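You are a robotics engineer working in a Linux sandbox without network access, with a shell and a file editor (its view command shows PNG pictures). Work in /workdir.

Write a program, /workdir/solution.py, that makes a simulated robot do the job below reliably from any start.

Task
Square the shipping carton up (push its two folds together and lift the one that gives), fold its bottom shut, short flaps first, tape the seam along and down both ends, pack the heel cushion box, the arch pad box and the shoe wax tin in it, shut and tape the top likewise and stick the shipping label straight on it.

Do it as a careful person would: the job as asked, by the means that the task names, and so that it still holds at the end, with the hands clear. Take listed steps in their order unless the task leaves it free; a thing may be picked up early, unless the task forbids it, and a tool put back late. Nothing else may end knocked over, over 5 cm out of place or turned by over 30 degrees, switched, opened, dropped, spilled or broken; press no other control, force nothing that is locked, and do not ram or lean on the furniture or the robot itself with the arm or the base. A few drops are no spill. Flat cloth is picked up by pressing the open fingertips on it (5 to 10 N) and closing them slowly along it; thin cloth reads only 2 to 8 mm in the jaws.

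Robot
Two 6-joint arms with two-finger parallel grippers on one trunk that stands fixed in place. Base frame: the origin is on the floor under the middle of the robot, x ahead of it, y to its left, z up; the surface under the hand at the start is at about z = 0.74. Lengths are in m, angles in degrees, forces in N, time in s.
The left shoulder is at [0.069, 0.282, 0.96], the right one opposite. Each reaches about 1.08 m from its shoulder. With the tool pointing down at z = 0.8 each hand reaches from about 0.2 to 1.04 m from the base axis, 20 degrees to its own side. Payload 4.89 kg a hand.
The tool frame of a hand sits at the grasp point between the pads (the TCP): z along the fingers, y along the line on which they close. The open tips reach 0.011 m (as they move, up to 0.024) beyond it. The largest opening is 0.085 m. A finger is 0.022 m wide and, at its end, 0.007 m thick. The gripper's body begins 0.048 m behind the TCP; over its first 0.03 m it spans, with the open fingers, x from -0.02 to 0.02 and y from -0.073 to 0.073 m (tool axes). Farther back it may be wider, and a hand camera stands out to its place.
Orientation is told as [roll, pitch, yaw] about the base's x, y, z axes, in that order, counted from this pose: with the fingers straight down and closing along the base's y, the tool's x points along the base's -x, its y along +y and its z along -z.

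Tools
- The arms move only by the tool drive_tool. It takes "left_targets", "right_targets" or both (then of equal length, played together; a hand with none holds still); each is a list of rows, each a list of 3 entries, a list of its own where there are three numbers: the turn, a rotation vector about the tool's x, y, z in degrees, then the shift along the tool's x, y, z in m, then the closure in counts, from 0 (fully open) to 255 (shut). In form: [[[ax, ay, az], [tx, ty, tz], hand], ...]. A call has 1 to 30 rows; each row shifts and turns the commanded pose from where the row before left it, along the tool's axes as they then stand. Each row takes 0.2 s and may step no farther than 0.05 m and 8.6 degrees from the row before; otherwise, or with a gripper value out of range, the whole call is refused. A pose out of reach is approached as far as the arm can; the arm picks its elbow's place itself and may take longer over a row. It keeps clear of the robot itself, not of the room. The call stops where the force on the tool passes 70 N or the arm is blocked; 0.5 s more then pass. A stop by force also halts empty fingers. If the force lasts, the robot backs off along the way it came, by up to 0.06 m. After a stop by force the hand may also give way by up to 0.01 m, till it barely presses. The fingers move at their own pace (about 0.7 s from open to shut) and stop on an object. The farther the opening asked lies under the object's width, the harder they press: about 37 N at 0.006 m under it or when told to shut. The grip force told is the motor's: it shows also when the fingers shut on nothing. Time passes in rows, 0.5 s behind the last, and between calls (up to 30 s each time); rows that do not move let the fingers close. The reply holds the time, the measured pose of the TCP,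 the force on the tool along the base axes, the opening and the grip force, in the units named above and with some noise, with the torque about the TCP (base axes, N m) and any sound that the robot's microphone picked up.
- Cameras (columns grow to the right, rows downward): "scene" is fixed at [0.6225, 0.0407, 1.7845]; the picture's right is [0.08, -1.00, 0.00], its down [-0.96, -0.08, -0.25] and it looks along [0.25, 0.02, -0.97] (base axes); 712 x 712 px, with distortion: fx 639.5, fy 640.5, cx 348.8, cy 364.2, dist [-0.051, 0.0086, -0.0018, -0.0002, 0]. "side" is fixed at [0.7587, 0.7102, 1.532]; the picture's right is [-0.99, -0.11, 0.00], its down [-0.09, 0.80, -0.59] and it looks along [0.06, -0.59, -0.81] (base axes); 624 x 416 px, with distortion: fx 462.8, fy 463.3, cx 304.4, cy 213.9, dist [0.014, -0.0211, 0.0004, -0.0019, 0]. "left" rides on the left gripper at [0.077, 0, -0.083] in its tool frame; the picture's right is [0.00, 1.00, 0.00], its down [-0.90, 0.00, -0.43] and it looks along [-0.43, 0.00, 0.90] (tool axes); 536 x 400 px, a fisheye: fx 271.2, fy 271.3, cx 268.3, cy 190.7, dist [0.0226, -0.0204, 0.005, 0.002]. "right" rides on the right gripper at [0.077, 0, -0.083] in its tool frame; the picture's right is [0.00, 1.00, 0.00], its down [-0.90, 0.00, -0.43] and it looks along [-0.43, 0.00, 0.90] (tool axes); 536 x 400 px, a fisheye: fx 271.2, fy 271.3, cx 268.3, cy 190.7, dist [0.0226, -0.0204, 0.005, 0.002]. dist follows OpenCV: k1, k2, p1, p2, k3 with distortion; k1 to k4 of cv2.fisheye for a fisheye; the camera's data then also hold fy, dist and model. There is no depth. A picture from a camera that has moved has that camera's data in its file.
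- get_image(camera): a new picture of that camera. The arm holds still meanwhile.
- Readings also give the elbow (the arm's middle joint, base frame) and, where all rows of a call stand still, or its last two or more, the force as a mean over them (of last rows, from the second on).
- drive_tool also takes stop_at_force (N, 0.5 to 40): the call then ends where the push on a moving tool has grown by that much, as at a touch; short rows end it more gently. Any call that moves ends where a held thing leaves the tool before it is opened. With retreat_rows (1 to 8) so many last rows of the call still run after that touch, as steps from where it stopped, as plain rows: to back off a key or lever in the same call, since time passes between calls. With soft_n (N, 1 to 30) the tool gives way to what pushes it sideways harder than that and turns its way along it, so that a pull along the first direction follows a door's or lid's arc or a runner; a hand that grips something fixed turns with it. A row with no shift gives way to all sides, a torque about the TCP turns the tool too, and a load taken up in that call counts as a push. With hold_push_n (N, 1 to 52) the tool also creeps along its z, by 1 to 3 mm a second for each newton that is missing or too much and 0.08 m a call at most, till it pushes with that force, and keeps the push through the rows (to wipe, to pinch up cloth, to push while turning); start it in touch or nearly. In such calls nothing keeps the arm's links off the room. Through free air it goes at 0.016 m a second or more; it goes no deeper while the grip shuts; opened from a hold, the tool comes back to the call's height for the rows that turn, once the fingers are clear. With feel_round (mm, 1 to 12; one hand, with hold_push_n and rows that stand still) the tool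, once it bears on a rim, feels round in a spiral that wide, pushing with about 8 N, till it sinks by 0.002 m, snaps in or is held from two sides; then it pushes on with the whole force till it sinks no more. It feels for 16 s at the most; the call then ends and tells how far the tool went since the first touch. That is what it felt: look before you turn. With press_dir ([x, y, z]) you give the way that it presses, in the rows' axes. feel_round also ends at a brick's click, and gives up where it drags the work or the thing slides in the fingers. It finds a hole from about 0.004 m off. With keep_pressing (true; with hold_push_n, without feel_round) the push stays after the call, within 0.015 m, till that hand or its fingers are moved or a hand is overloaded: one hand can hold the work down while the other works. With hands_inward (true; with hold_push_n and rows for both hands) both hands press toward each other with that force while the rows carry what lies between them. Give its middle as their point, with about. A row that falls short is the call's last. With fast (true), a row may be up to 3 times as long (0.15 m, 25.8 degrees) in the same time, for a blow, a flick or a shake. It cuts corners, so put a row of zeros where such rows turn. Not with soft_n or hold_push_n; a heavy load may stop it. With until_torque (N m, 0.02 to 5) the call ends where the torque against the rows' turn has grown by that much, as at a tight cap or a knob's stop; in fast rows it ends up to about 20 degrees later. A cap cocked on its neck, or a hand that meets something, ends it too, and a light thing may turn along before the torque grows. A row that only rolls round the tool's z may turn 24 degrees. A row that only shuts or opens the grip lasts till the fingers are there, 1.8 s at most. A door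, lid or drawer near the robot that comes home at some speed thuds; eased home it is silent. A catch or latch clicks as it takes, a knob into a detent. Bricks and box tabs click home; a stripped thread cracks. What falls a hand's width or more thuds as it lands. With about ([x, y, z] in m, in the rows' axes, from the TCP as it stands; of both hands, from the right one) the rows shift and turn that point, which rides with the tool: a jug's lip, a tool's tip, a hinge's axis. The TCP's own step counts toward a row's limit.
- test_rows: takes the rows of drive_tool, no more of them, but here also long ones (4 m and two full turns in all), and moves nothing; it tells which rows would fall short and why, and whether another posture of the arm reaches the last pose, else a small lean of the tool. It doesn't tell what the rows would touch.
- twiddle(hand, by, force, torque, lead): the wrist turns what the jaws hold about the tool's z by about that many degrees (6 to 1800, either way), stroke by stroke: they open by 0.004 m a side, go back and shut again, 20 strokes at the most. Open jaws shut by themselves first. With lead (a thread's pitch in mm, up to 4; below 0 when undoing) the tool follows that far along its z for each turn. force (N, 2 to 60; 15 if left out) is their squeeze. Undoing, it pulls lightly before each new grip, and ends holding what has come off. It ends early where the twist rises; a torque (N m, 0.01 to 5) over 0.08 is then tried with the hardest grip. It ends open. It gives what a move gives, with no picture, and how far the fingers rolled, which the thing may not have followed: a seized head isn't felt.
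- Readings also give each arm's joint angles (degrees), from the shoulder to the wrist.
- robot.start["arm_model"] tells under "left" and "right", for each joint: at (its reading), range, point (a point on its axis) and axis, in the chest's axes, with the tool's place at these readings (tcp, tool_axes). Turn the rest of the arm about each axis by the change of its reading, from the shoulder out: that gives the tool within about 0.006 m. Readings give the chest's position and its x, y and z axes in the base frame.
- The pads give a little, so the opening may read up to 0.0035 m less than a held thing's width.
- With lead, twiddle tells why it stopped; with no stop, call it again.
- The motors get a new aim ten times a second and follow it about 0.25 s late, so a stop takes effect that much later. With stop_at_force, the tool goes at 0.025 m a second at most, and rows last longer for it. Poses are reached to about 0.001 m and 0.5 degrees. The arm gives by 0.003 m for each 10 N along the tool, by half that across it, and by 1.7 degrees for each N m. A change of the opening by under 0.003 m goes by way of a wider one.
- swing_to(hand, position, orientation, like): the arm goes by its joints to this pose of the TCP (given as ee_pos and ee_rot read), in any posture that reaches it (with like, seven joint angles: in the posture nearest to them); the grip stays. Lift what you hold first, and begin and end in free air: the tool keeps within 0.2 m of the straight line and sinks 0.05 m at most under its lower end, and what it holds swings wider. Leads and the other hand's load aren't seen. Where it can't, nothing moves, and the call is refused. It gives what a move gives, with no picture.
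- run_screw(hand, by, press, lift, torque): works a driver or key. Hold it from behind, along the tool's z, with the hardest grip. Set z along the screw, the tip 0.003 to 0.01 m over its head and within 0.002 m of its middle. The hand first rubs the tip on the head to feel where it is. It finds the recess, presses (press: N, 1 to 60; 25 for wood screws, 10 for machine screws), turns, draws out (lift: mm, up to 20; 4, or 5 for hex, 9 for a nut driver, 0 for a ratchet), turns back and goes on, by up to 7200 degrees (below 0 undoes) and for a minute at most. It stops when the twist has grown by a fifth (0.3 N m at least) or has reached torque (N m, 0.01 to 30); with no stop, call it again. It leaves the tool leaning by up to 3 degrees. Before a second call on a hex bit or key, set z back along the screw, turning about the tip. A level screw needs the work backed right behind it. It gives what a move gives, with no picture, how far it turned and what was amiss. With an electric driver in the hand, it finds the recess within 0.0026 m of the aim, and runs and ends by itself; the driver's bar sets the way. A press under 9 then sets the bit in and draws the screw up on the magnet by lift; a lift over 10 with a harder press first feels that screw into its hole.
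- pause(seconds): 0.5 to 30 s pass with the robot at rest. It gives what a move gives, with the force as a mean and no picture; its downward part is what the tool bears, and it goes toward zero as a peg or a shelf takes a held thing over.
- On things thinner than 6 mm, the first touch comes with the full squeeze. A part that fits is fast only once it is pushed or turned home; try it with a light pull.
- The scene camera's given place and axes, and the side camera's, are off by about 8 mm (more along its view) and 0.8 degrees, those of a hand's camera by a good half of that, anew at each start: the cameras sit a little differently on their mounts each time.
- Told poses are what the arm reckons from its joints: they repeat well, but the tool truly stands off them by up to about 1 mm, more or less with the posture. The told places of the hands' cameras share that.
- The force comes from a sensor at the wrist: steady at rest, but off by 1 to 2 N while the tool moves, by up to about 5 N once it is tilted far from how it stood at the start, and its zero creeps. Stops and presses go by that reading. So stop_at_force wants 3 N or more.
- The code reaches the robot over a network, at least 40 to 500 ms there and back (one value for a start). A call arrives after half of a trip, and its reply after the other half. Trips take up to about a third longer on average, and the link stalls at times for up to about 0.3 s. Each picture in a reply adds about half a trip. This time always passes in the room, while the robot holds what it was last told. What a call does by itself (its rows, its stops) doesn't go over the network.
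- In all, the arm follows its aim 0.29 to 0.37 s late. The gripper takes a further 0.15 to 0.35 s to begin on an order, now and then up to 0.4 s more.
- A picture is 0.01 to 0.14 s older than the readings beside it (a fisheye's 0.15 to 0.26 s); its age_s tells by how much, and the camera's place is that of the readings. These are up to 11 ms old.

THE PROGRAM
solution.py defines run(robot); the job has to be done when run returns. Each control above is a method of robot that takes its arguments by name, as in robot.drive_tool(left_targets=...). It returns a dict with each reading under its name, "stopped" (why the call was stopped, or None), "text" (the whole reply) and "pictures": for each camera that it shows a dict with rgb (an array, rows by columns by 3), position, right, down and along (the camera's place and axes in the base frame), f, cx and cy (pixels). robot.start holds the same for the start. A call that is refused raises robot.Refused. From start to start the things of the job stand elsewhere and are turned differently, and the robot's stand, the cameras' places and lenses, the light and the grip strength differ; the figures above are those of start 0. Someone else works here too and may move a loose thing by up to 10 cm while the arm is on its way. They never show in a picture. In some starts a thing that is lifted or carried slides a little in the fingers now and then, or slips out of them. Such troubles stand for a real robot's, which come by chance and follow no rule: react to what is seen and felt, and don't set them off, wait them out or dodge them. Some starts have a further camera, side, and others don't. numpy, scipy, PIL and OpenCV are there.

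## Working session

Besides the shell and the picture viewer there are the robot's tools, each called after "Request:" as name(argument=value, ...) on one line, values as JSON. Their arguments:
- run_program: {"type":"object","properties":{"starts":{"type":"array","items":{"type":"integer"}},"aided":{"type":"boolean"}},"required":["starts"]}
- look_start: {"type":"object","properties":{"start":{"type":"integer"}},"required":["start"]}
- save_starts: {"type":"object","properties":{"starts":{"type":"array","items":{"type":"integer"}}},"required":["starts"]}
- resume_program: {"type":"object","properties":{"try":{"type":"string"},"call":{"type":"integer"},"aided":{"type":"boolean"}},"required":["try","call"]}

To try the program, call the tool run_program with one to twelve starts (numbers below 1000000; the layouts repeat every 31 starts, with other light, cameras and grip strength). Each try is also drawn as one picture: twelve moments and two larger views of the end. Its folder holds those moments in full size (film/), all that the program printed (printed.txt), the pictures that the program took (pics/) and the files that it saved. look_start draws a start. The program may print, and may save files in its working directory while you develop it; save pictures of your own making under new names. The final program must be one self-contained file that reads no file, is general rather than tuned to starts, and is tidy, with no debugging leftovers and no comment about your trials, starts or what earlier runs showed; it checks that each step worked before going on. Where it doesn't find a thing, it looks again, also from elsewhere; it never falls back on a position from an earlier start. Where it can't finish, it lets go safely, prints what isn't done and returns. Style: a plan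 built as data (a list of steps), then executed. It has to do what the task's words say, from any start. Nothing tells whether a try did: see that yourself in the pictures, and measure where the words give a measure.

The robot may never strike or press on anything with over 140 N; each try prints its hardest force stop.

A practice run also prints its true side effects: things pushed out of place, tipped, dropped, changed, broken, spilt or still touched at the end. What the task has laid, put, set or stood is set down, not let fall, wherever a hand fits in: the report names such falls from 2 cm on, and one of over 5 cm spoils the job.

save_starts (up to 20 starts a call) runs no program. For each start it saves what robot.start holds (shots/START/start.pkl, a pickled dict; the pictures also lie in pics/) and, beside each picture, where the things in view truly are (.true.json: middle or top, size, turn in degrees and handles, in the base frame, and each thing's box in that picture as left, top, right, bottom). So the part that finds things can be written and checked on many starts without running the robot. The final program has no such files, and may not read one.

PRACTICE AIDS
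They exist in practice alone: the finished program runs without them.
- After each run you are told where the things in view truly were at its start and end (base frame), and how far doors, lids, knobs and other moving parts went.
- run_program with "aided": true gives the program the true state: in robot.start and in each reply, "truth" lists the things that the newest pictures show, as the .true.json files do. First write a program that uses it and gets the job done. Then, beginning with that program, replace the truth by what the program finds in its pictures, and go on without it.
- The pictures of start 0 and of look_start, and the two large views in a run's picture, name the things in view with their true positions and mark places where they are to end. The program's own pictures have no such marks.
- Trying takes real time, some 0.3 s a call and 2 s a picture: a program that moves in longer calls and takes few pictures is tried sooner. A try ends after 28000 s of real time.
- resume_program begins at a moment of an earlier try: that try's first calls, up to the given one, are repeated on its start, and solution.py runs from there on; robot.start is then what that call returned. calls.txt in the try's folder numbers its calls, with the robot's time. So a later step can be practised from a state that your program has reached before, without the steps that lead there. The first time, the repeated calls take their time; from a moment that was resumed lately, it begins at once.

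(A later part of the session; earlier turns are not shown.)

```bash
cd /workdir && cat dev/scene.py
```

```text
# ------------------------------------------------------------------ looking

CAMERA_AT = vec(0.077, 0, -0.083)
BENCH = Blocks([block(vec(1.1, 0, TABLE - 0.1), (1.05, 3, 0.2))])
UNSEEN_THINGS = Blocks([block(vec(1.1, 0, TABLE), (1.05, 3, 0.3))])
AZIMUTHS = {'left': (150, 110, 185, 80), 'right': (235, 265, 200, 290)}


def camera_pose(eye, target, o=OPEN):
    """The pose in which a hand's camera looks from eye at target, past the fingers."""
    z = unit(target - eye)
    R = frame(z, -z * (1, 1, 0)) @ rot(Y, 19)
    return Pose(eye - R @ CAMERA_AT, R, o)


def back_of_bench(x, y):
    """What the arms keep out of: the instruction card and the stand, behind x and to the right of y."""
    return Blocks([block(vec(x + 0.2, y - 1, 0.9), (0.4, 2, 0.32)), block(vec(1.35, 0, 0.9), (0.4, 3, 0.32))])


class Bench:
    """The things of the job, and the looking that keeps their places up to date."""

    def __init__(self, rig):
        self.rig, self.mats = rig, {}
        self.fixes = {name: np.zeros(6) for name in CAMERA_SLACK}
        self.carton = Carton('carton', 0, 0, 0, 2, 0, 0)
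        self.gun = Gun('tape gun', 0, 0, 90)
        self.feeder = Feeder('label feeder', 0, 0, 0, FEEDER_HEIGHT)
        self.board = OrderBoard('order board')
        self.goods = {article.name: article for article in (
            Article('heel cushion box', (0.11, 0.052, 0.036), 'blue'),
            Article('arch pad box', (0.12, 0.046, 0.03), 'yellow'),
            Tin('shoe wax tin', (0.05, 0.05, 0.025), 'red'))}
        self.things, self.settled = [], []
        self.back = back_of_bench(1.02, 1.0)
        rig.room = {'bench': UNSEEN_THINGS, 'back': self.back}

    def map_room(self):
        self.rig.room = {thing.name: Blocks([part.corners for part in thing.parts()]) for thing in self.things}
        self.rig.room.update(bench=BENCH, back=self.back)

    def shoot(self, *cameras):
        rig = self.rig
        rig.pause()
        arms = [arm_balls(h, joints(h, rig.measured(h)), rig.opening(h)) for h in HANDS]
        loaded = np.vstack(arms + [rig.body(h) for h in HANDS])
        return [View(name, rig.robot.get_image(camera=name)['pictures'][name],
                     np.vstack(arms) if name in HANDS else loaded, self.fixes, self.mats) for name in cameras]

    def others(self, thing):
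        return [part for other in self.things if other is not thing for part in other.parts()]

    def locate(self, thing, views, firmness=6, region=None):
        """Fits a thing to the views, near its last place or anywhere in a region; tells whether it is there."""
        others = self.others(thing)

        def best(places):
            fits = [refine(thing, place, views, others) for place in places]
            return max(fits, key=lambda fit: fit.share * fit.seen / (fit.seen + 10) + 0.03 * (fit is fits[0]))

        fit = Fit(thing.place, 0, 0, 99) if region else best(thing.guesses())
        if fit.seen < 25 and not firmness:
            return True
        if fit.share < 0.8:
            centre, extent = region or (thing.foot(), (0.13, 0.13))
            found = best(search(thing, views, centre, extent, thing.place[2] + thing.turns))
            if found.share > fit.share + 0.1 and found.firmness >= 6:
                fit = found
        if fit.share < thing.least_share or fit.firmness < firmness:
            return False
        thing.place = fit.place
        return True

    def viewpoints(self, target, hands, turn=0, azimuths=AZIMUTHS, away=0.26, up=0.32):
        """Poses from which the hands' cameras see a point."""
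        rig, goals = self.rig, {}
        for hand in hands:
            other = HANDS[hand == 'left']
            beside = {other: goals.get(other, rig.aim[other])} if other in goals or other not in hands else {}
            poses = [camera_pose(target + yawed(a) @ X * away * far + Z * up, target)
                     for far in (1, 0.7) for a in np.roll(azimuths[hand], -turn)]
            goals[hand] = rig.choose(poses, lambda pose: [{hand: pose, **beside}], enough=0.02)
        return goals

    def find(self, thing, hands=HANDS):
        """Looks at a thing from good viewpoints, and from others if it isn't found; returns the views."""
        for turn in range(3):
            self.rig.travel(self.viewpoints(thing.middle(), hands, turn))
            views = self.shoot('scene', *hands)
            if self.locate(thing, views) or (turn and self.locate(thing, views, region=(vec(0.8, 0, 0), (0.24, 0.6)))):
                for other in self.things:
                    if other is not thing and other not in self.settled:
                        self.locate(other, views)
                self.map_room()
                return views
        raise Failure('the %s is not to be seen' % thing.name)

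    def approach(self, thing, goals, margin=0.025):
        """Brings hands to the poses that goals() gives for a thing, and makes sure that it is still there."""
        for _ in range(4):
            before, poses = thing.place.copy(), goals()
            self.rig.travel(poses, margin)
            if not self.locate(thing, self.shoot('scene', *poses), firmness=0):
                self.find(thing, [h for h in poses if self.rig.load[h] is None])
                continue
            self.map_room()
            if np.linalg.norm(thing.place[:2] - before[:2]) < 0.01 and abs(thing.place[2] - before[2]) < 5:
                return
        raise Failure('the %s does not stay in one place' % thing.name)

    def survey(self):
        """Finds everything on the bench, and with the flat carton's help how the cameras sit."""
        rig, carton = self.rig, self.carton
        self.things = []
        self.fixes.update({name: np.zeros(6) for name in CAMERA_SLACK})
        rig.travel({h: camera_pose(vec(0.55, 0.03 + 0.3 * SIDE[h], 1.2), vec(0.82, 0.03 + 0.28 * SIDE[h], TABLE))
                    for h in HANDS})
        views = self.shoot('scene', *HANDS)
        carton.place[:3] = search(carton, views, vec(0.8, 0.03, 0), (0.14, 0.26), carton.turns, 1)[0][:3]
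        for turn in (1, 2):
            azimuths = {'left': (0, 105, 160, 130), 'right': (0, 200, 255, 230)}
            rig.travel(self.viewpoints(carton.foot(), HANDS, turn, azimuths, 0.24, 0.37))
            views += self.shoot(*HANDS)
        calibrate(carton, views, self.fixes)
        fit = refine(carton, carton.place, views)
        if fit.share < 0.75:
            raise Failure('the flat carton is not to be seen')
        self.things.append(carton)
        for side, things in ((-1, [self.gun, self.feeder]), (1, [*self.goods.values(), self.board])):
            for thing in things:
                region = carton.foot() + Y * 0.35 * side, (0.22, 0.26)
                if not self.locate(thing, views, region=region) and not self.hunt(thing, region):
                    raise Failure('the %s is not to be seen' % thing.name)
                self.things.append(thing)
        self.back = back_of_bench(max(1.02, self.gun.place[0] + 0.07), carton.place[1] + 0.27)
        self.map_room()

    def hunt(self, thing, region):
        """Looks for a thing in a region from other sides."""
        hand = HANDS[int(region[0][1] < 0)]
        for turn in range(3):
            self.rig.travel(self.viewpoints(region[0], [hand], turn, up=0.4))
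            if self.locate(thing, self.shoot('scene', hand), region=region):
                return True
        return False
```

```bash
cd /workdir && sed -n 1,300p dev/job.py
```

```text
# -------------------------------------------------------------- hand poses

WORK_X, WORK_YAW = 0.735, 50
GIVE = 0.00044
ACROSS = yawed(-90) @ DOWN
PARKED = {hand: Pose(vec(0.62, 0.42 * SIDE[hand], 1.08), DOWN, OPEN) for hand in HANDS}
GUN_GRASP = Pose(vec(-0.185, 0.035, 0), frame(vec(sind(10), 0, -cosd(10)), X), 0.0)
GUN_BALLS = np.vstack([balls_along((0, 0, -0.016), (0, 0, 0.016), 0.011),
                       balls_along((-0.16, 0.035, 0), (-0.28, 0.035, 0), 0.016),
                       *(balls_along((-0.025, 0.02, k), (-0.06, 0.04, k), 0.016) for k in (-0.012, 0.012)),
                       np.c_[block(ROLL, (0.08, 0.08, 0.034), form=ROUND)[:, ::2].reshape(-1, 3), np.full(30, 0.014)]])

# The right wall's angle as the carton opens, the right hand's lean and the push of both hands in N.
OPENING_ARC = ((10, 4, 32), (18, 2, 25), (25, 0, 20), (35, -5, 16), (50, -10, 11), (65, -15, 7))
BESIDE_FOLDS = 0, 4, -7

# The roller's way: along the seam and over the top face in mm, and the gun's steepness.
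TAPE_UP = ((-117, -40, 100), (-117, -4, 100), (-118, 5, 97), (-115, 10, 93), (-109, 11, 88), (-106, 7, 85), (-80, 6, 83))
TAPE_FIRST_HALF = ((-50, 6, 80), (-20, 6, 75))
TAPE_SECOND_HALF = ((30, 5, 55), (80, 4.5, 34), (95, 5, 8), (108, 4.5, 2))
TAPE_ROUND_EDGE = ((117, 0, 0), (121, -7, 0), (122, -14, 0))
TAPE_START, TAPE_END, TAPE_BASE = (-122, -55, 100), (122, -50, 0), 0.0012

# The label's pinched end as it is laid: angle and distance from its far edge, and the hand's pitch.
LABEL_ARC = ((55, 0.135, 30), (51, 0.12, 30), (45, 0.119, 28), (32, 0.12, 28), (20, 0.121, 28), (12, 0.121, 28),
             (7, 0.119, 28))
LABEL_PINCH, LABEL_ASIDE = 0.016, 0.038


def touch_pose(point, normal, R, o=0.0):
    """The fingertips just touch the plane through a point, from the side that its normal faces."""
    return Pose.tip(point + normal * (0.011 * abs(R[:, 0] @ normal) + (0.007 + o / 2) * abs(R[:, 1] @ normal)), R, o)


def leaning(lean, camera):
    """Axes of a hand that points down, its wrist leaning toward a level vector by its length in degrees."""
    angle = np.linalg.norm(lean)
    return frame(-Z * cosd(angle) - lean * (sind(angle) / max(angle, 1e-9)), camera)


def flap_pose(hinge, out, angle, radius, R, o=0.0, away=0.0):
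    """The fingertips on the outside of a flap that is folded inward by an angle."""
    along, normal = Z * cosd(angle) - out * sind(angle), out * cosd(angle) + Z * sind(angle)
    return touch_pose(hinge + along * radius + normal * (BOARD + away), normal, R, o)


def wall_pose(hand, splay, pitch, flip, raised, away):
    """Both fingertips against an end wall, as seen from the middle of the carton."""
    out = Y * SIDE[hand]
    R = frame(vec(cosd(pitch), 0, -sind(pitch)) * cosd(splay) - out * sind(splay), out * flip)
    return Pose.tip(out * (HALF_LENGTH + away) + R[:, 0] * flip * 0.011 + raised, R, 0.05)


def fold_poses(angle, lean, push, pitch=0):
    """The hands at the two folds of the lying carton, as seen from the middle of its lowest wall."""
    R = rot(X, lean) @ rot(Y, -pitch) @ ACROSS
    fold = vec(0, -LENGTH / 2 - WIDTH * cosd(angle), BOARD + WIDTH * sind(angle))
    overlap = 0.006 * (angle > 0) + 0.026 * sind(pitch)
    return {'left': Pose.tip(vec(0, LENGTH / 2 + 0.013 - push * GIVE, 0.0015), ACROSS, 0.052),
            'right': Pose.tip(fold - R[:, 0] * (0.013 - push * GIVE) + R[:, 2] * overlap, R, 0.052)}


def bending_pose(angle, pitch, away=0.0):
    """The right fingertips against the right wall of the lying carton."""
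    along, out = vec(0, -cosd(angle), sind(angle)), vec(0, -sind(angle), -cosd(angle))
    tip = along * WIDTH - Y * 0.014 - Z * 0.02 if angle < 90 else along * 0.16 + out * 0.003 - Y * 0.011
    return Pose.tip(vec(0, -LENGTH / 2 - away, 0.003) + tip, rot(Y, -pitch) @ ACROSS)


def roller_pose(along, up, steepness):
    """The hand that holds the gun's roller at a place given in mm, as seen from the middle of the seam."""
    nose = -vec(cosd(steepness), 0, sind(steepness))
    return GUN_GRASP.placed(vec(along / 1000, 0, up / 1000 + TAPE_BASE), np.column_stack([nose, np.cross(Y, nose), Y]))


def pinch_pose(point, ahead, pitch, o=0.0):
    """One finger under a sheet and one over it."""
    return Pose.tip(point, frame(ahead * cosd(pitch) - Z * sind(pitch), np.cross(ahead, Z))).opened(o)


def at(origin, Q, station):
    return {hand: pose.placed(origin, Q) for hand, pose in station.items()}


# --------------------------------------------------------------------- job

def require(condition, complaint):
    if not condition:
        raise Failure(complaint)


class Job:
    """The steps of the job. Each one looks, acts, and checks what it did."""

    def __init__(self, robot):
        self.rig = Rig(robot)
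        self.bench = Bench(self.rig)
        self.carton = self.bench.carton
        self.held = dict.fromkeys(HANDS)
        self.taken_at = dict.fromkeys(HANDS)

    def survey(self):
        self.bench.survey()

    def room_at(self, balls, place):
        moved = moved_balls(balls, vec(place[0], place[1], TABLE), yawed(place[2]))
        return self.rig.room_gap(moved, ('bench', 'carton'))

    # ---- squaring up

    def sliding_way(self):
        """Places through which the flat carton slides to where the hands have room at its folds; none if they have."""
        start = self.carton.place[:3]
        corners = block(Z * 0.004, (2 * (LONG_HINGE + FLAP), LENGTH + WIDTH + BOARD, 0))[0]
        rim = np.vstack([balls_along(a, b, 0.002) for a, b in zip(corners, np.roll(corners, 1, 0))])
        hands = np.vstack([moved_balls(hand_balls(pose.o), pose.p + Y * WIDTH / 2, pose.R)
                           for pose in fold_poses(*BESIDE_FOLDS).values()])
        needed = np.vstack([rim, hands[hands[:, 2] < 0.12]])
        if 0.735 < start[0] < 0.81 and abs(start[2]) < 10 and self.room_at(needed, start) > 0.008:
            return []

        def merit(place):
            return (min(self.room_at(needed, place), 0.018) - 0.05 * abs(place[0] - 0.75) - 0.0002 * abs(place[2])
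                    - 0.02 * abs(place[1] - 0.04))

        goal = vec(*max(product(np.arange(0.75, 0.812, 0.015), start[1] + np.arange(-0.1, 0.1, 0.004), (-7, 0, 7)), key=merit))
        nudges = np.array(list(product((0, -0.004, 0.004, -0.008, 0.008), (0, -0.004, 0.004, -0.008, 0.008), [0])))
        way = [start]
        for left in range(max(4, int(abs(goal[2] - start[2]) / 3)) + 2, 1, -1):
            ahead = way[-1] + (goal - way[-1]) / left
            way.append(ahead + max(nudges, key=lambda n: min(self.room_at(rim, ahead + n), 0.008) - 0.1 * np.abs(n).sum()))
        return way[1:] + [goal]

    def make_room(self):
        """Slides the flat carton, under the fingertips, to where both folds can be reached."""
        rig, carton, way = self.rig, self.carton, self.sliding_way()

        def press(place, height, spots):
            return at(vec(place[0], place[1], TABLE + height), yawed(place[2]),
                      {h: Pose.tip(vec(-spots[1], spots[0] * SIDE[h], 0), ACROSS, 0.052) for h in HANDS})

        if not way:
            return
        spots = rig.choose([(0.15, 0), (0.15, 0.05), (0.15, 0.09), (0.12, 0.09), (0.1, 0.1)],
                           lambda spots: [press(place, 0.1, spots) for place in (carton.place, way[-1])])
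        self.bench.approach(carton, lambda: press(carton.place, 0.1, spots))
        way = self.sliding_way() or way[-1:]
        rig.move(press(carton.place, 0.025, spots))
        rig.move(*(press(place, 0.004, spots) for place in (carton.place, carton.place, *way)), step=0.01, turn=3)
        rig.move(press(way[-1], 0.02, spots), press(way[-1], 0.1, spots))
        carton.place[:3] = way[-1]
        self.bench.find(carton)
        require(not self.sliding_way() or np.abs((carton.place[:3] - way[-1]) * (1, 1, 0.002)).max() < 0.006,
                'the carton did not slide along')

    def open_up(self):
        """Pushes the two folds together and lifts the one that gives."""
        rig, carton = self.rig, self.carton

        def folds(angle, lean, push, pitch=0, shift=0.0, up=0.0):
            return at(carton.front() + carton.axes() @ vec(0, -shift, up), carton.axes(), fold_poses(angle, lean, push, pitch))

        def arc(pitch, shift):
            return [folds(*way, pitch * ramp(way[0], 18, 50), shift * ramp(way[0], 25, 50)) for way in OPENING_ARC]

        self.bench.approach(carton, lambda: folds(*BESIDE_FOLDS, up=0.11))
        pitch, shift = rig.choose(list(product((0, 10, 20, 30), (0, 0.025))), lambda option: arc(*option)[3:], ['carton', 'bench'],
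                                  enough=0.01)
        rig.move(folds(*BESIDE_FOLDS, up=0.02))
        lifted = folds(0, 4, 10)
        lifted['right'] += carton.axes() @ vec(0, 0.001, 0.03)
        rig.move(folds(*BESIDE_FOLDS), folds(0, 4, 9), lifted, step=0.007)
        rig.move(arc(pitch, shift)[0], step=0.003, dwell=2)
        rig.move(*arc(pitch, shift)[1:], step=0.012)
        rig.pause(3)
        rig.move(folds(50, -10, 0, pitch, shift), folds(35, -5, -5, pitch, shift), folds(22, 0, -8, pitch, shift, 0.03), step=0.02)
        carton.place[:2] -= shift * carton.axes()[:2, 1]
        carton.place, carton.opened = carton.sheared(17), True
        self.bench.map_room()
        self.bench.find(carton)
        require(carton.place[3] > 11, 'the carton did not open')

    def set_square(self):
        """Holds the carton by a flap and bends its walls past square, so that they spring back to it."""
        rig, carton = self.rig, self.carton
        R = rot(Y, -55) @ DOWN

        def pin(back, up):
            return at(carton.front(), carton.axes(), {'left': touch_pose(vec(-0.105 - back, -0.015, BOARD + up), Z, R)})

        def bend(angle, pitch, away=0.0, up=0.0):
            return at(carton.front() + Z * up, carton.axes(), {'right': bending_pose(angle, pitch, away)})

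        pitch = rig.choose((15, 25, 35), lambda pitch: [{**pin(0, 0.02), **bend(a, pitch)} for a in (60, 90, 131)], ['carton'])
        self.bench.approach(carton, lambda: {**pin(0.08, 0.04), **bend(carton.place[3], pitch, 0.008, 0.07)}, margin=0.02)
        start = carton.place[3]
        rig.move({**pin(0.035, 0.012), **bend(start, pitch, 0.008, 0.03)}, {**pin(0, 0.008), **bend(start, pitch, 0.005)},
                 step=0.03)
        rig.move(pin(0, -0.0045), step=0.005, dwell=1)
        rig.move(*(bend(angle, pitch) for angle in np.linspace(start, 131, 10)), step=0.035)
        rig.pause(8)
        rig.move(*(bend(angle, pitch) for angle in (120, 105, 90, 75)), bend(65, pitch, 0.02), step=0.035)
        rig.move({**pin(0, 0.012), **bend(65, pitch, 0.03, 0.03)}, pin(0.08, 0.04))
        carton.place = carton.sheared(82)
        self.bench.map_room()
        self.bench.find(carton)
        require(abs(carton.place[3] - 90) < 14, 'the carton does not stay square')

    # ---- turning the carton

    def work_place(self):
        """The place on the bench with the most room round the standing carton."""
        probe = np.array([[0, 0, 0.04, 0], [0.05, 0, 0.04, 0]])
        y = max(np.arange(-0.08, 0.16, 0.005),
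                key=lambda y: min(self.room_at(probe, (WORK_X, y, 0)), 0.225) - 0.1 * abs(y - 0.04))
        return vec(WORK_X, y)

    def carry(self, tipped, yaw):
        """Takes the carton between both hands and sets it down at the work place, tipped and turned."""
        rig, carton = self.rig, self.carton
        tip, place, grips = tipped - carton.tipped, self.work_place(), {}

        def way():
            corners = all_corners(carton.shape(90, *carton.place[4:])) - Z * carton.height(90)
            frames = []
            for share, lift in [(0, 0)] + [(f, 0.014) for f in np.linspace(0, 1, 13)] + [(1, -0.0015)]:
                Q = yawed(carton.place[2] + (yaw - carton.place[2]) * share) @ rot(Y, tip * share)
                xy = carton.place[:2] + (place - carton.place[:2]) * share
                frames.append((np.r_[xy, TABLE + lift - (corners @ Q[2]).min()], Q))
            return frames

        def hold(frame, away, grips):
            return at(*frame, {h: wall_pose(h, *grip, away) for h, grip in grips.items()})

        def stations(frames, grips):
            return [hold(frames[0], 0.03, grips), hold(frames[-1], 0.025, grips)] + [hold(f, 0, grips) for f in frames[::2]]

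        def ready():
            frames = way()
            raised = rot(Y, -tip) @ Z * 0.012 * (tipped == TOP_UP)
            options = list(product((45, 35, 55, 28, 65), (45, 55, 35, 65, 25) if tip else (60, 75, 45, 90), (1, -1), [raised]))
            grips.clear()
            for hand in HANDS:
                grips[hand] = rig.choose(options, lambda grip: stations(frames, {**grips, hand: grip}), ['carton'])
            return hold(frames[0], 0.03, grips)

        self.bench.approach(carton, ready)
        frames = way()
        rig.move(hold(frames[0], -0.005, grips), step=0.01, dwell=1)
        rig.move(*(hold(frame, -0.005, grips) for frame in frames[1:-1]), dwell=1)
        rig.move(hold(frames[-1], -0.005, grips), hold(frames[-1], 0.025, grips), step=0.007)
        carton.place[:4], carton.tipped = (*place, yaw, 90), tipped
        if tip:
            carton.place[4:] = FLAPS_OPEN
        self.bench.map_room()
        self.bench.find(carton)
        require(np.abs((carton.place[:3] - (*place, yaw)) * (1, 1, 0.003)).max() < 0.03, 'the carton did not go along')

    def keep_in_place(self):
        """Brings the carton back if it has left the work place."""
        if np.abs((self.carton.place[:3] - (*self.work_place(), WORK_YAW)) * (1, 1, 0.004)).max() > 0.035:
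            self.carry(self.carton.tipped, WORK_YAW)

    # ---- flaps

    def fold_short_flaps(self, angle):
        """Bends both short flaps past flat, so that they stay down."""
        rig, carton = self.rig, self.carton

        def flap(hand, pitch, angle, away=0.0):
            origin, Q = carton.top()
            out = Q[:, 0] * SIDE[hand]
            return flap_pose(origin + out * LENGTH / 2 + Z * (SHORT_HINGE - HALF_HEIGHT), out, angle, 0.06,
                             rot(Y, -pitch) @ leaning(out * 15, out), away=away)

        def flaps(angle, away=0.0):
            return {hand: flap(hand, pitch, angle, away) for hand, pitch in pitches.items()}

        self.keep_in_place()
        pitches = {h: rig.choose((15, 22, 30), lambda pitch: [{h: flap(h, pitch, a, 0.025)} for a in (0, 40, 80)], ['carton'])
                   for h in HANDS}
        self.bench.approach(carton, lambda: flaps(0, 0.025))
        rig.move(flaps(0), *(flaps(a) for a in np.linspace(15, angle, 9)))
        rig.pause(4)
        rig.move(*(flaps(a) for a in np.linspace(angle - 15, 40, 5)), flaps(30, 0.03))
        carton.place[4:] = SHORT_FOLDED
        self.bench.map_room()
        self.bench.find(carton)
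        require(carton.place[4] > 45, 'the short flaps do not stay down')

    def fold_long_flaps(self):
        """Holds the short flaps down and folds the long ones over them."""
        rig, carton = self.rig, self.carton

        def press(height):
            R = leaning(Y * (1 + 12 * ramp(height, 0.03, 0.11)), -Y)
            return {'left': touch_pose(vec(0, -0.04 + 0.02 * ramp(height, 0.03, 0.11), height), Z, R, OPEN).placed(*carton.top())}
```

```bash
cd /workdir && sed -n 300,600p dev/job.py
```

```text
        def flap(hand, angle, away=0.0, lean=None):
            out, radius = -Y * SIDE[hand], {'left': 0.08, 'right': 0.084}[hand]
            R = leaning(leans[hand] if lean is None else lean, out)
            pose = flap_pose(out * WIDTH / 2 - Z * 0.001, out, angle, radius - (radius - 0.055) * angle / 90, R, 0.05, away)
            return {hand: pose.placed(*carton.top())}

        self.keep_in_place()
        leans = {'right': Y * 22, 'left': rig.choose([vec(along, -15, 0) for along in (0, 10, 20, 30)],
                                                     lambda lean: [flap('left', a, 0.02, lean) for a in (0, 45, 90)], ['carton'])}
        self.bench.approach(carton, lambda: {**press(0.11), **flap('right', 0, 0.025)})
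        rig.move(press(0.03), press(-0.028), step=0.025, dwell=1)
        rig.move(*(flap('right', a) for a in (0, 8, 16, 25, 35, 45, 60, 75, 90)), flap('right', 90, -0.004))
        rig.move(press(0.125))
        rig.travel(flap('left', 0, 0.02))
        rig.move(*(flap('left', a) for a in np.linspace(0, 92, 9)))
        rig.pause(4)
        rig.move(*({**flap('left', a, away), **flap('right', a, away)} for a, away in ((70, 0), (50, 0), (35, 0.03))))
        carton.place[4:] = LONG_FOLDED
        self.bench.map_room()
        self.bench.find(carton)
        require(carton.place[5] > 35, 'the long flaps do not stay down')

    # ---- taking and setting down

    def take(self, hand, thing, grasps, width, balls):
        """Picks a thing up by one of its grasps; where reach is short, the hand leans and the thing tilts into it."""
        rig, opening, chosen = self.rig, width + min(0.033, 0.07 - width), []

        def reach(grasp, roll):
            pose = grasp.placed(thing.foot(), thing.axes())
            return Pose(pose.p, pose.R @ rot(X, roll), opening)

        def hover():
            options = [(grasp, roll) for roll in (0, -5, 5, -10, 10) for grasp in grasps]
            chosen[:] = rig.choose(options, lambda option: [{hand: reach(*option).back(d)} for d in (0, 0.08)],
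                                   [thing.name, 'order board', 'bench'], enough=0.006)
            return {hand: reach(*chosen).back(0.08)}

        self.bench.approach(thing, hover)
        pose = reach(*chosen)
        rig.move({hand: pose.back(0.05)}, {hand: pose}, step=0.02)
        rig.grip(**{hand: 0.0})
        require(abs(rig.opening(hand) - width) < 0.007, 'the %s is not in the fingers' % thing.name)
        self.held[hand], self.taken_at[hand] = Held(thing, chosen[0]), pose
        rig.load[hand] = moved_balls(balls, *chosen[0].inverse())
        self.bench.things.remove(thing)
        self.bench.map_room()
        rig.move({hand: rig.aim[hand] + Z * 0.015}, {hand: rig.aim[hand] + vec(-0.01, 0, 0.07)}, step=0.025)

    def check_hold(self, hand):
        """Sees how the thing sits in the hand."""
        held = self.held[hand]
        views = self.bench.shoot(hand)
        held.pose = self.rig.measured(hand)
        fit = refine(held, held.place, views)
        if fit.share > 0.5:
            held.place = fit.place

    def set_down(self, hand, pose):
        """Lowers the held thing from over its place until it stands, and opens the fingers as the pose says."""
        rig, held = self.rig, self.held[hand]
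        shut = held.carrying(pose).opened(0.0)
        rig.move({hand: shut + Z * 0.012}, step=0.025, dwell=1)
        rig.move({hand: shut - Z * 0.008}, step=0.004, stop_at_force=3.5)
        self.held[hand] = rig.load[hand] = None
        rig.grip(**{hand: pose.o})
        self.bench.things.append(held.thing)

    def put_back(self, hand):
        rig, pose, other = self.rig, self.taken_at[hand], HANDS[hand == 'left']
        rig.travel({other: PARKED[other], hand: pose.opened(0.0) + vec(-0.01, 0, 0.06)})
        self.check_hold(hand)
        self.set_down(hand, pose)
        rig.move({hand: rig.aim[hand].back(0.08)})
        self.bench.map_room()

    # ---- taping

    def tape(self):
        """Holds the long flaps shut and runs a strip up one end, along the seam and down the other end."""
        rig, bench, carton = self.rig, self.bench, self.carton

        def hold(height, o):
            return {'left': touch_pose(vec(0.06, 0, height), Z, leaning(X * 20, X), o).placed(*carton.top())}

        self.keep_in_place()
        self.take('right', bench.gun, [GUN_GRASP + Z * GUN_HEIGHT], 0.022, GUN_BALLS + (0, 0, GUN_HEIGHT, 0))
        bench.approach(carton, lambda: hold(0.11, OPEN))
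        rig.move(hold(0.06, OPEN), hold(0.004, 0.065), hold(-0.009, 0.065), step=0.014)
        carton.place[4:] = FLAPS_SHUT
        bench.map_room()
        self.lay_strip()
        self.put_back('right')
        self.check_tape()
        carton.bottom_shut = True

    def lay_strip(self):
        rig, (origin, Q), offset = self.rig, self.carton.top(), np.zeros(3)

        def roller(way_point):
            return {'right': self.held['right'].carrying(roller_pose(*(way_point + offset)).placed(origin, Q))}

        def steady(height, along, lean):
            return {'left': touch_pose(vec(along, -0.068, height), Z, leaning(-Y * lean, -Y)).placed(origin, Q)}

        def roll(way, step):
            rig.move(*(roller(way_point) for way_point in way), step=step, turn=6, dwell=2)

        rig.travel(roller(TAPE_START - X * 25))
        self.check_hold('right')
        roll([TAPE_START - X * 12], 0.012)
        idle_force, idle_torque, reach, push = rig.force('right'), rig.torque('right'), 0.0, 0.0
        while push < 5.6:
            require(reach < 22, 'the roller does not meet the carton')
            reach += min(5.0, (6.6 - push) * 1.2) * (push > 0 or reach > 0) + 1e-3
            roll([TAPE_START + X * reach], 0.006)
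            push = (rig.torque('right') - idle_torque) @ Q[:, 1] / 0.175
        offset[0] = reach - push * 1.2
        roll(TAPE_UP, 0.008)
        require(rig.heard('rip'), 'the tape did not take hold')
        offset[1] = np.clip(((rig.force('right') - idle_force)[2] - 10) * 0.35, -4, 4)
        roll(TAPE_FIRST_HALF, 0.012)
        rest = [roller(way_point) for way_point in TAPE_FIRST_HALF[-1:] + TAPE_SECOND_HALF + (TAPE_END,)]
        spot = rig.choose(list(product((0, -0.03, 0.03), (15, 25, 35))),
                          lambda spot: [{**steady(0, *spot), **station} for station in rest], ['carton'])
        rig.move({'left': rig.aim['left'].back(0.04).opened(OPEN) + Q[:, 0] * 0.02})
        rig.travel(steady(0.03, *spot), margin=0.015)
        rig.move(steady(-0.005, *spot), step=0.012)
        roll(TAPE_SECOND_HALF, 0.012)
        offset[:2] = offset[0] + offset[1], 0
        roll(TAPE_ROUND_EDGE, 0.005)
        offset[0] += np.clip(((rig.force('right') - idle_force) @ Q[:, 0] - 5.5) * 0.35, -3, 3)
        roll([TAPE_END], 0.008)
        for steepness in (42, 52, 56, 60, 64):
            roll([TAPE_END + vec(2, 0, steepness)], 0.008)
            if rig.heard('snap'):
                break
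        rig.move({**roller(TAPE_END + vec(30, 0, steepness)), **steady(0.05, *spot)}, step=0.015)

    def check_tape(self):
        """Looks for the strip along the seam and on both end walls, and for flaps that stay shut."""
        bench, carton = self.bench, self.carton
        azimuths = {'left': (140, 120, 160), 'right': (300, 285, 270)}
        self.rig.travel(bench.viewpoints(carton.top()[0], HANDS, 0, azimuths, 0.26, 0.2))
        views = bench.shoot('scene', *HANDS)
        if not bench.locate(carton, views):
            views += bench.find(carton)
        bench.map_room()
        require(carton.place[5] > 80, 'the flaps do not stay shut')
        origin, Q = carton.top()
        spots = [(vec(along, 0, 0), Z) for along in np.linspace(-0.1, 0.1, 7)]
        spots += [(vec(end * HALF_LENGTH, 0, -depth), X * end) for end in (-1, 1) for depth in (0.015, 0.03)]
        for spot, normal in spots:
            points = origin + (spot + np.outer((-0.055, -0.008, 0.008, 0.055), Y)) @ Q.T
            contrasts = [view.tape_contrast(points, Q @ normal) for view in views]
            require(max((c for c in contrasts if c is not None), default=1) > 0.12, 'the tape does not cover the seam')

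    # ---- packing

    def pack(self, name, along, across, camera, lean):
        """Sets an article on the carton's floor, at a place given from its middle."""
        rig, bench, carton, article = self.rig, self.bench, self.carton, self.bench.goods[name]
        width, grasp = article.size[1], Pose(Z * 0.028, leaning(-Y * lean, Y * camera), 0.0)
        turns = range(0, 360, 15) if isinstance(article, Tin) else (90, 270)
        corners = all_corners(article.shape(article.place[3]))

        def stowed():
            return (grasp + vec(along, across, 2 * BOARD)).placed(carton.foot(), carton.top()[1])

        self.keep_in_place()
        grasps = sorted((grasp.placed(Z * article.place[3], yawed(turn)) for turn in turns),
                        key=lambda option: np.linalg.norm(turn_between(article.axes() @ option.R, stowed().R)))
        self.take('left', article, grasps, width, np.c_[corners, np.full(len(corners), 0.002)])
        bench.approach(carton, lambda: {'left': stowed() + Z * 0.215})
        self.check_hold('left')
        rig.move({'left': self.held['left'].carrying(stowed() + Z * 0.21)})
        self.set_down('left', stowed().opened(width + 0.012))
        rig.move({'left': rig.aim['left'] + Z * 0.05}, {'left': rig.aim['left'] + Z * 0.22}, step=0.035)
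        article.place = np.r_[stowed().p[:2], carton.place[2], 2 * BOARD]
        bench.settled.append(article)
        bench.map_room()
        require(bench.locate(article, bench.shoot('left', 'scene'), firmness=2), 'the %s is not in the carton' % name)
        bench.things.remove(article)
        bench.map_room()

    # ---- labelling

    def label(self):
        """Peels the label off the feeder, lays it along one top flap and presses it on."""
        rig, bench, carton, feeder = self.rig, self.bench, self.carton, self.bench.feeder
        edge = vec(-LABEL_LENGTH / 2, LABEL_ASIDE, TAPE_BASE)

        def peel(ahead, up, o=0.0, pitch=20):
            point = vec(LABEL_PINCH - LABEL_LENGTH / 2 + ahead, 0, FEEDER_HEIGHT + 0.0005 + up)
            return {'right': pinch_pose(point, X, pitch, o).placed(feeder.foot(), feeder.axes())}

        def lay(angle, distance, pitch):
            return {'right': pinch_pose(edge + vec(cosd(angle), 0, sind(angle)) * distance, -X, pitch).placed(*carton.top())}

        def press(along, height, lean):
            return {'left': touch_pose(edge + vec(along, 0, height), Z, leaning(lean, -X), 0.05).placed(*carton.top())}

        def dabs(*spots):
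            return [press(along, height, lean) for along in spots for height in (0.01, -0.004, -0.004, 0.01)]

        self.keep_in_place()
        bench.approach(feeder, lambda: peel(-0.045, 0.002, 0.03, 27), margin=0.015)
        rig.move(peel(0, 0.002, 0.03), step=0.015)
        rig.move(peel(0, 0.006), dwell=4, may_stop=True)
        bench.settled.append(feeder)
        rig.move(*(peel(*way) for way in ((0, 0.01), (0.001, 0.02), (0.005, 0.04), (0.012, 0.06), (0.02, 0.09), (0.02, 0.13))),
                 step=0.012)
        rig.load['right'] = balls_along((0, 0, 0.07), (0, 0, 0.1), 0.05)
        bench.approach(carton, lambda: {**bench.viewpoints(carton.top()[0], ['left'], 0, {'left': (60, 80, 40)}, 0.24, 0.17),
                                        **lay(60, 0.16, 30)})
        rig.load['right'] = None
        rig.move(*(lay(*way) for way in LABEL_ARC), step=0.009)
        lean = rig.choose([vec(along, across, 0) for across in (-8, 0, 8, 16) for along in (-8, 0)],
                          lambda lean: [{**press(along, 0.03, lean), 'right': rig.aim['right']} for along in (0.023, 0.06)],
                          ['carton'], enough=0.012)
        rig.travel(press(0.023, 0.03, lean), margin=0.015)
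        rig.move(*dabs(0.023, 0.06)[:-1], step=0.012)
        loose = rig.aim['right'].opened(0.008) + Z * 0.001
        rig.move({'right': loose}, dwell=3, may_stop=True)
        rig.move({'right': loose.back(0.04)}, {'right': loose.back(0.08) + Z * 0.03}, step=0.008)
        rig.move(press(0.06, 0.01, lean), *dabs(0.095, 0.122), press(0.122, 0.06, lean), step=0.012)
        self.check_label()

    def check_label(self):
        bench, carton = self.bench, self.carton
        views = bench.find(carton)
        origin, Q = carton.top()
        label = Label('label', *(origin + Q[:, 1] * LABEL_ASIDE)[:2], carton.place[2] + 90, origin[2] - TABLE + 0.001)
        require(bench.locate(label, views), 'the label is not on the carton')
        require(abs(wrap(label.place[2] - carton.place[2], 90)) < 5, 'the label is not straight')

    # ---- ending

    def withdraw(self):
        self.rig.travel(PARKED)


Step = namedtuple('Step', 'title action arguments', defaults=((),))

PLAN = [
    Step('find the things on the bench', Job.survey),
    Step('make room at the folds of the carton', Job.make_room),
    Step('push the folds together and lift one', Job.open_up),
    Step('set the carton square', Job.set_square),
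    Step('stand it bottom up', Job.carry, (BOTTOM_UP, 0)),
    Step('turn its bottom seam to the gun', Job.carry, (BOTTOM_UP, WORK_YAW)),
    Step('fold the short bottom flaps', Job.fold_short_flaps, (125,)),
    Step('fold the long bottom flaps', Job.fold_long_flaps),
    Step('tape the bottom', Job.tape),
    Step('lay the carton on its side', Job.carry, (TURNED, 0)),
    Step('stand it top up', Job.carry, (TOP_UP, 0)),
    Step('turn its top seam to the gun', Job.carry, (TOP_UP, WORK_YAW)),
    Step('pack the heel cushion box', Job.pack, ('heel cushion box', 0.036, -0.027, 1, 3)),
    Step('pack the arch pad box', Job.pack, ('arch pad box', -0.036, -0.022, 1, 4)),
    Step('pack the shoe wax tin', Job.pack, ('shoe wax tin', 0.036, 0.058, -1, 8)),
    Step('fold the short top flaps', Job.fold_short_flaps, (120,)),
    Step('fold the long top flaps', Job.fold_long_flaps),
    Step('tape the top', Job.tape),
    Step('stick the label on', Job.label),
    Step('take the hands away', Job.withdraw),
]


def run(robot):
    job = Job(robot)
    for number, step in enumerate(PLAN):
        try:
            step.action(job, *step.arguments)
        except Failure as failure:
            print('Could not %s: %s.' % (step.title, failure))
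            print('Not done: %s.' % '; '.join(later.title for later in PLAN[number:]))
            return
```

```bash
cd /workdir && cat dev/dbg.py && cat tools/dd.py tools/res.py tools/mk.sh && ls runs
```

```text
# ==== development harness (not part of the final program)
import sys, pickle, copy, base64, zlib, time, traceback
_log = open('log.txt', 'w')
_print = print
def log(*a): _log.write(' '.join(str(v) for v in a) + '\n'); _log.flush()
def print(*a): _print(*a); log('PRINT', *a)
np.set_printoptions(precision=1, suppress=True, linewidth=200)
FALLBACK = True
RESUME = None
D = dict(n=0, truth={}, views=[], fits=[], states={})
def mm(v): return ' '.join('%.1f' % (x * 1000) for x in v)
def nn(v, f='%.1f'): return ' '.join(f % x for x in v)
def caller():
    f = sys._getframe(2); tag = ''
    while f.f_code.co_name in ('play', 'move', 'travel', 'grip', 'roll', 'approach', 'pause', 'shoot', 'find', '<listcomp>', 'call', '_shoot'):
        if f.f_code.co_name in ('travel', 'grip', 'approach', 'find'): tag += '/' + f.f_code.co_name[:2]
        f = f.f_back
    return '%s:%d%s' % (f.f_code.co_name, f.f_lineno, tag)
class Spy:
    def __init__(s, robot): s.r = robot; s.start = robot.start; s.Refused = robot.Refused
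    def __getattr__(s, name):
        def call(**kw):
            who = caller(); l = getattr(s.r, name)(**kw); D['n'] += 1
            if l.get('truth'):
                for t in l['truth']: D['truth'][t['name']] = t
                D['fresh'] = {t['name'] for t in l['truth']} | D.get('fresh', set())
            if name == 'get_image': return l
            D['fresh'] = set()
            hs = [h for h in HANDS if h + '_targets' in kw]
            if name == 'pause' and kw['seconds'] < 0.6: return l
            out = '%3d %5.1f %s[%d]' % (D['n'], l['t'], who, len(kw[hs[0] + '_targets']) if hs else 0)
            for h in hs or HANDS:
                out += ' |%s %s F%s o%.1f' % (h[0], nn(np.array(l[h + '_ee_pos']) * 1000, '%.0f'), nn(l[h + '_contact_force']), l[h + '_opening'] * 1000)
            if l.get('stopped'): out += ' STOP ' + str(l['stopped'])[:110]
            for ln in l['text'].split('\n'):
                if 'heard' in ln or 'reach' in ln: out += ' ' + ln[:150]
            log(out)
            return l
        return call
def true_place(th):
    T = D['truth']
    if isinstance(th, Carton):
        g = lambda n: T.get('shipping carton ' + n)
        if 'shipping carton' not in D['fresh'] or not (g('back wall') and g('left wall') and g('right wall')): return None
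        mid = (np.array(T['shipping carton']['centre']) + g('back wall')['centre']) / 2
        a = np.array(g('left wall')['centre']) - g('right wall')['centre']
        end = 'bottom' if th.tipped == BOTTOM_UP else 'top'
        fl = [np.mean([(g('%s %s flap' % (s, end)) or {'now': np.nan})['now'] for s in ss]) for ss in (('left', 'right'), ('front', 'back'))] if th.standing() else [0, 0]
        return np.r_[mid[:2], np.degrees(np.arctan2(-a[0], a[1])), g('left wall')['now'], fl]
    name = {'tape gun': 'red tape gun', 'label feeder': 'shipping label', 'label': 'shipping label'}.get(th.name, th.name)
    if name not in D['fresh']: return None
    t = T[name]; c = np.array(t['centre']); y = t['yaw']
    if isinstance(th, Gun): c = c - yawed(y) @ vec(-0.1425, 0.0515, 0)
    if isinstance(th, Label): y += 90
    if isinstance(th, Feeder) and abs(c[2] - 0.815) > 0.003: return None
    y = th.place[2] + wrap(y - th.place[2], 180 if not isinstance(th, Gun) else 360)
    if isinstance(th, Tin): y = th.place[2]
    return np.r_[c[:2], y, th.place[3:]]
def tell():
    o = []
    for n, t in D['truth'].items():
        if n not in D['fresh']: continue
        m = n.replace('shipping ', '').replace('carton ', '')
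        if 'now' in t:
            if abs(t['now']) > 0.6 and 'back wall' not in m and 'right wall' not in m: o.append('%s=%.0f' % (''.join(w[0] for w in m.split()), t['now']))
        elif n == 'shipping carton': o.append('z%.0f tilt%s' % (t['centre'][2] * 1000, t.get('tilt')))
    return ' '.join(sorted(o))
_View = View.__init__
def _view_init(self, name, picture, arms, fixes, mats):
    self.index = len(D['views'])
    D['views'].append(dict(name=name, call=D['n'], picture={k: v for k, v in picture.items() if k != 'rgb'}, arms=arms.astype(np.float32), mats=dict(mats)))
    _View(self, name, picture, arms, fixes, mats)
View.__init__ = _view_init
_refine = refine
def refine(thing, place, views, others=(), *a, **k):
    fit = _refine(thing, place, views, others, *a, **k)
    D['last'] = D.get('last', []) + [fit]
    if isinstance(thing, Held):
        D['fits'].append(dict(call=D['n'], thing=copy.deepcopy(thing), views=[v.index for v in views], others=others, fixes=copy.deepcopy(views[0].fixes), truth=copy.deepcopy(D['truth'])))
        log('   HELD#%d' % (len(D['fits']) - 1), thing.name, mm(fit.place[:3]), '%.1f share %.2f firm %.0f seen %d' % (fit.place[3], fit.share, fit.firmness, fit.seen))
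    return fit
_locate = Bench.locate
def locate(self, thing, views, *a, **k):
    D['last'] = []; before = thing.place.copy(); c0 = time.process_time()
    rec = dict(call=D['n'], thing=copy.deepcopy(thing), views=[v.index for v in views], others=self.others(thing), fixes=copy.deepcopy(self.fixes), args=(a, k))
    ok = _locate(self, thing, views, *a, **k)
    tp = true_place(thing); rec.update(true=tp, result=thing.place.copy(), ok=ok); D['fits'].append(rec)
    fit = next((f for f in D['last'] if f.place is thing.place), None) or max(D['last'], key=lambda f: f.share)
    out = '   %s#%d %s %s %s | sh %.2f fm %.0f n %d fits %d cpu %.1f' % ('loc' if ok else 'NOTFOUND', len(D['fits']) - 1, thing.name[:9], mm(thing.place[:2]), nn(thing.place[2:] * ([1, 1000] if len(thing.place) == 4 else 1)), fit.share, fit.firmness, fit.seen, len(D['last']), time.process_time() - c0)
    bad = False
    if tp is not None:
        e = thing.place - tp; out += ' | err %s %s' % (mm(e[:2]), nn(e[2:] if isinstance(thing, Carton) else e[2:3]))
        bad = np.linalg.norm(e[:2]) > 0.007 or abs(e[2]) > 4 or (isinstance(thing, Carton) and (abs(e[3]) > 6 or np.abs(e[4:]).max() > 25))
        if isinstance(thing, Carton): out += ' ' + tell()
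        if bad: out += ' BAD'
        if FALLBACK and (bad or (not ok and not k.get('region'))): thing.place = tp; ok = True; out += ' ->truth'
    if bad or not ok or isinstance(thing, Carton) or not any(thing is t for t in self.things) or np.linalg.norm(thing.place[:2] - before[:2]) > 0.003: log(out)
    return ok
Bench.locate = locate
_contrast = View.tape_contrast
def _tc(self, points, normal):
    c = _contrast(self, points, normal); D.setdefault('tc', []).append('%s:%s' % (self.name[0], '-' if c is None else '%.2f' % c)); return c
View.tape_contrast = _tc
_require = require
def require(condition, complaint):
    if 'tape does not cover' in complaint:
        log('   tape', ' '.join(D.pop('tc', [])), 'ok' if condition else 'BAD')
        if FALLBACK and D['truth']: return
    _require(condition, complaint)
_choose = Rig.choose
def choose(self, options, stations, ignore=(), enough=0.02):
    o = _choose(self, options, stations, ignore, enough)
    if not isinstance(o, Pose) and not (isinstance(o, tuple) and isinstance(o[0], Pose)): log('      choose', o if not isinstance(o, tuple) else [v for v in o if np.isscalar(v)], '%.3f' % self.leeway(stations(o), ignore))
    return o
Rig.choose = choose
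def dump():
    pickle.dump({k: D[k] for k in ('views', 'fits', 'states')}, open('dump.pkl', 'wb'))
class _P(pickle.Pickler):
    def persistent_id(s, o):
        if isinstance(o, Spy): return 'robot'
        if isinstance(o, type) and globals().get(o.__name__) is o and o.__module__ == Job.__module__: return 'cls:' + o.__name__
        if isinstance(o, dict) and 'pictures' in o and 'left_ee_pos' in o: return 'reading'
def freeze(o):
    import io; b = io.BytesIO(); _P(b).dump(o); return b.getvalue()
def thaw(b, robot=None):
    import io
    class U(pickle.Unpickler):
        def persistent_load(s, i): return robot if i == 'robot' else robot and robot.start if i == 'reading' else globals()[i[4:]]
    return U(io.BytesIO(b)).load()
def dump(): open('dump.pkl', 'wb').write(freeze({k: D[k] for k in ('views', 'fits', 'states')}))
def _watched(number, step):
    def action(job, *a):
        D['states'][D['n']] = (number, freeze(job)); dump()
        log('== step', number, step.title, 'after call', D['n'])
        try: return step.action(job, *a)
        except Failure as e:
            log('FAILURE', e, [(f.name, f.lineno) for f in traceback.extract_tb(e.__traceback__)][1:]); raise
    return step._replace(action=action)
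PLAN = [_watched(i, s) for i, s in enumerate(PLAN)]
_run, _Job = run, Job.__init__
def run(robot):
    global PLAN
    spy = Spy(robot)
    if RESUME:
        D['n'], number, blob = pickle.loads(zlib.decompress(base64.b64decode(RESUME)))
        def init(self, robot):
            _Job(self, robot); self.__dict__.update(thaw(blob, spy).__dict__)
        Job.__init__ = init; PLAN = PLAN[number:]
    if globals().get('LAST_STEP'): PLAN = PLAN[:len(PLAN) - (STEPS - 1 - LAST_STEP)]
    try: _run(spy)
    except Exception: log(traceback.format_exc()); raise
    finally: dump()
STEPS = len(PLAN)
# helpers to replay the vision of a logged run: R=Run('029_start2'); R.view(i); R.fit(i)
import pickle,io,sys,glob,os,time,copy
exec(compile(''.join(open('/workdir/dev/%s.py'%n).read() for n in('core','sight','scene','job')),'solution.py','exec'))
np.set_printoptions(precision=1,suppress=True,linewidth=200)
def thaw(b):
    class U(pickle.Unpickler):
        def persistent_load(s,i): return None if i in('robot','reading') else globals()[i[4:]]
    return U(io.BytesIO(b)).load()
class Run:
    def __init__(s,name):
        s.name=name; s.dir='/workdir/runs/'+name; s.d=thaw(open(s.dir+'/dump.pkl','rb').read()); s.cache={}
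        s.files=sorted((f for f in glob.glob(s.dir+'/pics/*.png') if '/000_' not in f),key=lambda f:int(os.path.basename(f).split('_')[0]))
        s.files=s.files[-len(s.d['views']):]; s.fits=s.d['fits']
    def index(s,call): return [i for i,v in enumerate(s.d['views']) if v['call']>=call][0]
    def rgb(s,i): return cv2.imread(s.files[i])[...,::-1].copy()
    def view(s,i,fixes):
        v=s.d['views'][i]; assert v['name'] in s.files[i],(v['name'],s.files[i])
        rgb=s.rgb(i); w=View(v['name'],dict(v['picture'],rgb=rgb),v['arms'].astype(float),fixes,dict(v['mats'])); w.rgb=rgb; return w
    def fit(s,i):
        f=s.fits[i]; return copy.deepcopy(f['thing']),[s.view(j,f['fixes']) for j in f['views']],f['others'],f
def draw(view,parts,others=(),reach=0.004,scale=2):
    im=cv2.resize(view.rgb,None,fx=scale,fy=scale,interpolation=cv2.INTER_CUBIC).astype(np.float32)
    im*=0.6+0.4*cv2.resize(view.free,im.shape[1::-1])[...,None]; im=im.clip(0,255).astype(np.uint8)
    for m in measured_marks([view],parts,others,reach) if parts else ():
        for p,e,f,s in zip(view.project(m.points),m.edge,m.found,m.seen):
            P=lambda q:(int((q[0]+.5)*scale*16-8),int((q[1]+.5)*scale*16-8))
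            if abs(p).max()>3000: continue
            cv2.circle(im,P(p),20,(255,255,255) if f else (255,0,0) if s else (0,0,255),-1,cv2.LINE_AA,4)
            if f: cv2.circle(im,P(e),14,(255,0,255),-1,cv2.LINE_AA,4)
    return im
def montage(ims,cols,name='a'):
    h=max(i.shape[0] for i in ims); w=max(i.shape[1] for i in ims)
    ims=[np.pad(i,((0,h-i.shape[0]),(0,w-i.shape[1]),(0,0))) for i in ims]
    while len(ims)%cols: ims.append(ims[0]*0)
    cv2.imwrite(f'/workdir/v/{name}.png',np.vstack([np.hstack(ims[i:i+cols]) for i in range(0,len(ims),cols)])[...,::-1])
def around(view,im,P,half,scale=2):
    u=(view.project(P)*scale).astype(int); im=np.pad(im,((half*3,half*3),(half*3,half*3),(0,0))); u=np.clip(u,-half,np.array(im.shape[1::-1])-5*half)+half*3
    return im[u[1]-half:u[1]+half,u[0]-half:u[0]+half]
def rectify(view,origin,u,v,ur,vr,res=0.0005):
    U,V=np.meshgrid(np.arange(*ur,res),np.arange(*vr,res)); P=origin+U[...,None]*u+V[...,None]*v
    im=cv2.remap(view.rgb,view.project(P).astype(np.float32),None,cv2.INTER_CUBIC)
    for t in np.arange(np.ceil(vr[0]*100),vr[1]*100): im[int((t/100-vr[0])/res),:8 if t%5 else 20]=(255,255,255)
    return im
def walls(R,i,which=(1,2)):
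    th,views,others,f=R.fit(i); th.place=f['true'] if f['true'] is not None else f['result']; o,Q=th.top(); ims=[]
    for v,end in zip([views[k] for k in which],(1,-1)): ims.append(rectify(v,o+Q[:,0]*end*HALF_LENGTH,Q[:,1],-Z,(-0.07,0.07),(-0.02,0.125)))
    return ims+[rectify(views[which[0]],o,Q[:,1],Q[:,0],(-0.14,0.14),(-0.145,0.145),0.001)]
# res.py run_dir call [last_step]: builds solution.py that resumes from the step that began after that call
import sys,pickle,io,zlib,base64,subprocess
class U(pickle.Unpickler):
    def persistent_load(s,i): return type('C',(),{'__new__':lambda c,*a:object.__new__(c)})
d=U(open('/workdir/runs/%s/dump.pkl'%sys.argv[1],'rb')).load(); n=int(sys.argv[2]); number,blob=d['states'][n]
open('/tmp/resume.py','w').write('RESUME=%r\n'%base64.b64encode(zlib.compress(pickle.dumps((n,number,blob)))).decode()+('LAST_STEP=%s\n'%sys.argv[3] if len(sys.argv)>3 else ''))
subprocess.run(['/workdir/tools/mk.sh','dev/dbg.py','/tmp/resume.py']); print('step',number)
#!/bin/bash
# mk.sh [extra files]: builds solution.py
cd /workdir; cat dev/core.py dev/sight.py dev/scene.py dev/job.py "$@" > solution.py; python3 -m py_compile solution.py && echo built $(wc -l < solution.py) lines
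003_start2
004_start2
005_start2
006_start2
007_start2
008_start2
009_start2
010_start2
011_start2
012_start2
013_start2
014_start2
015_start2
016_start2
017_start2
018_start2
019_start2
020_start2
021_start2
022_start2
023_start2
024_start2
025_start2
026_start2
027_start0
027_start13
027_start16
027_start17
027_start22
027_start23
027_start26
027_start28
027_start29
027_start3
027_start8
027_start9
028_start0
028_start2
028_start22
028_start8
029_start0
029_start2
029_start22
029_start3
```

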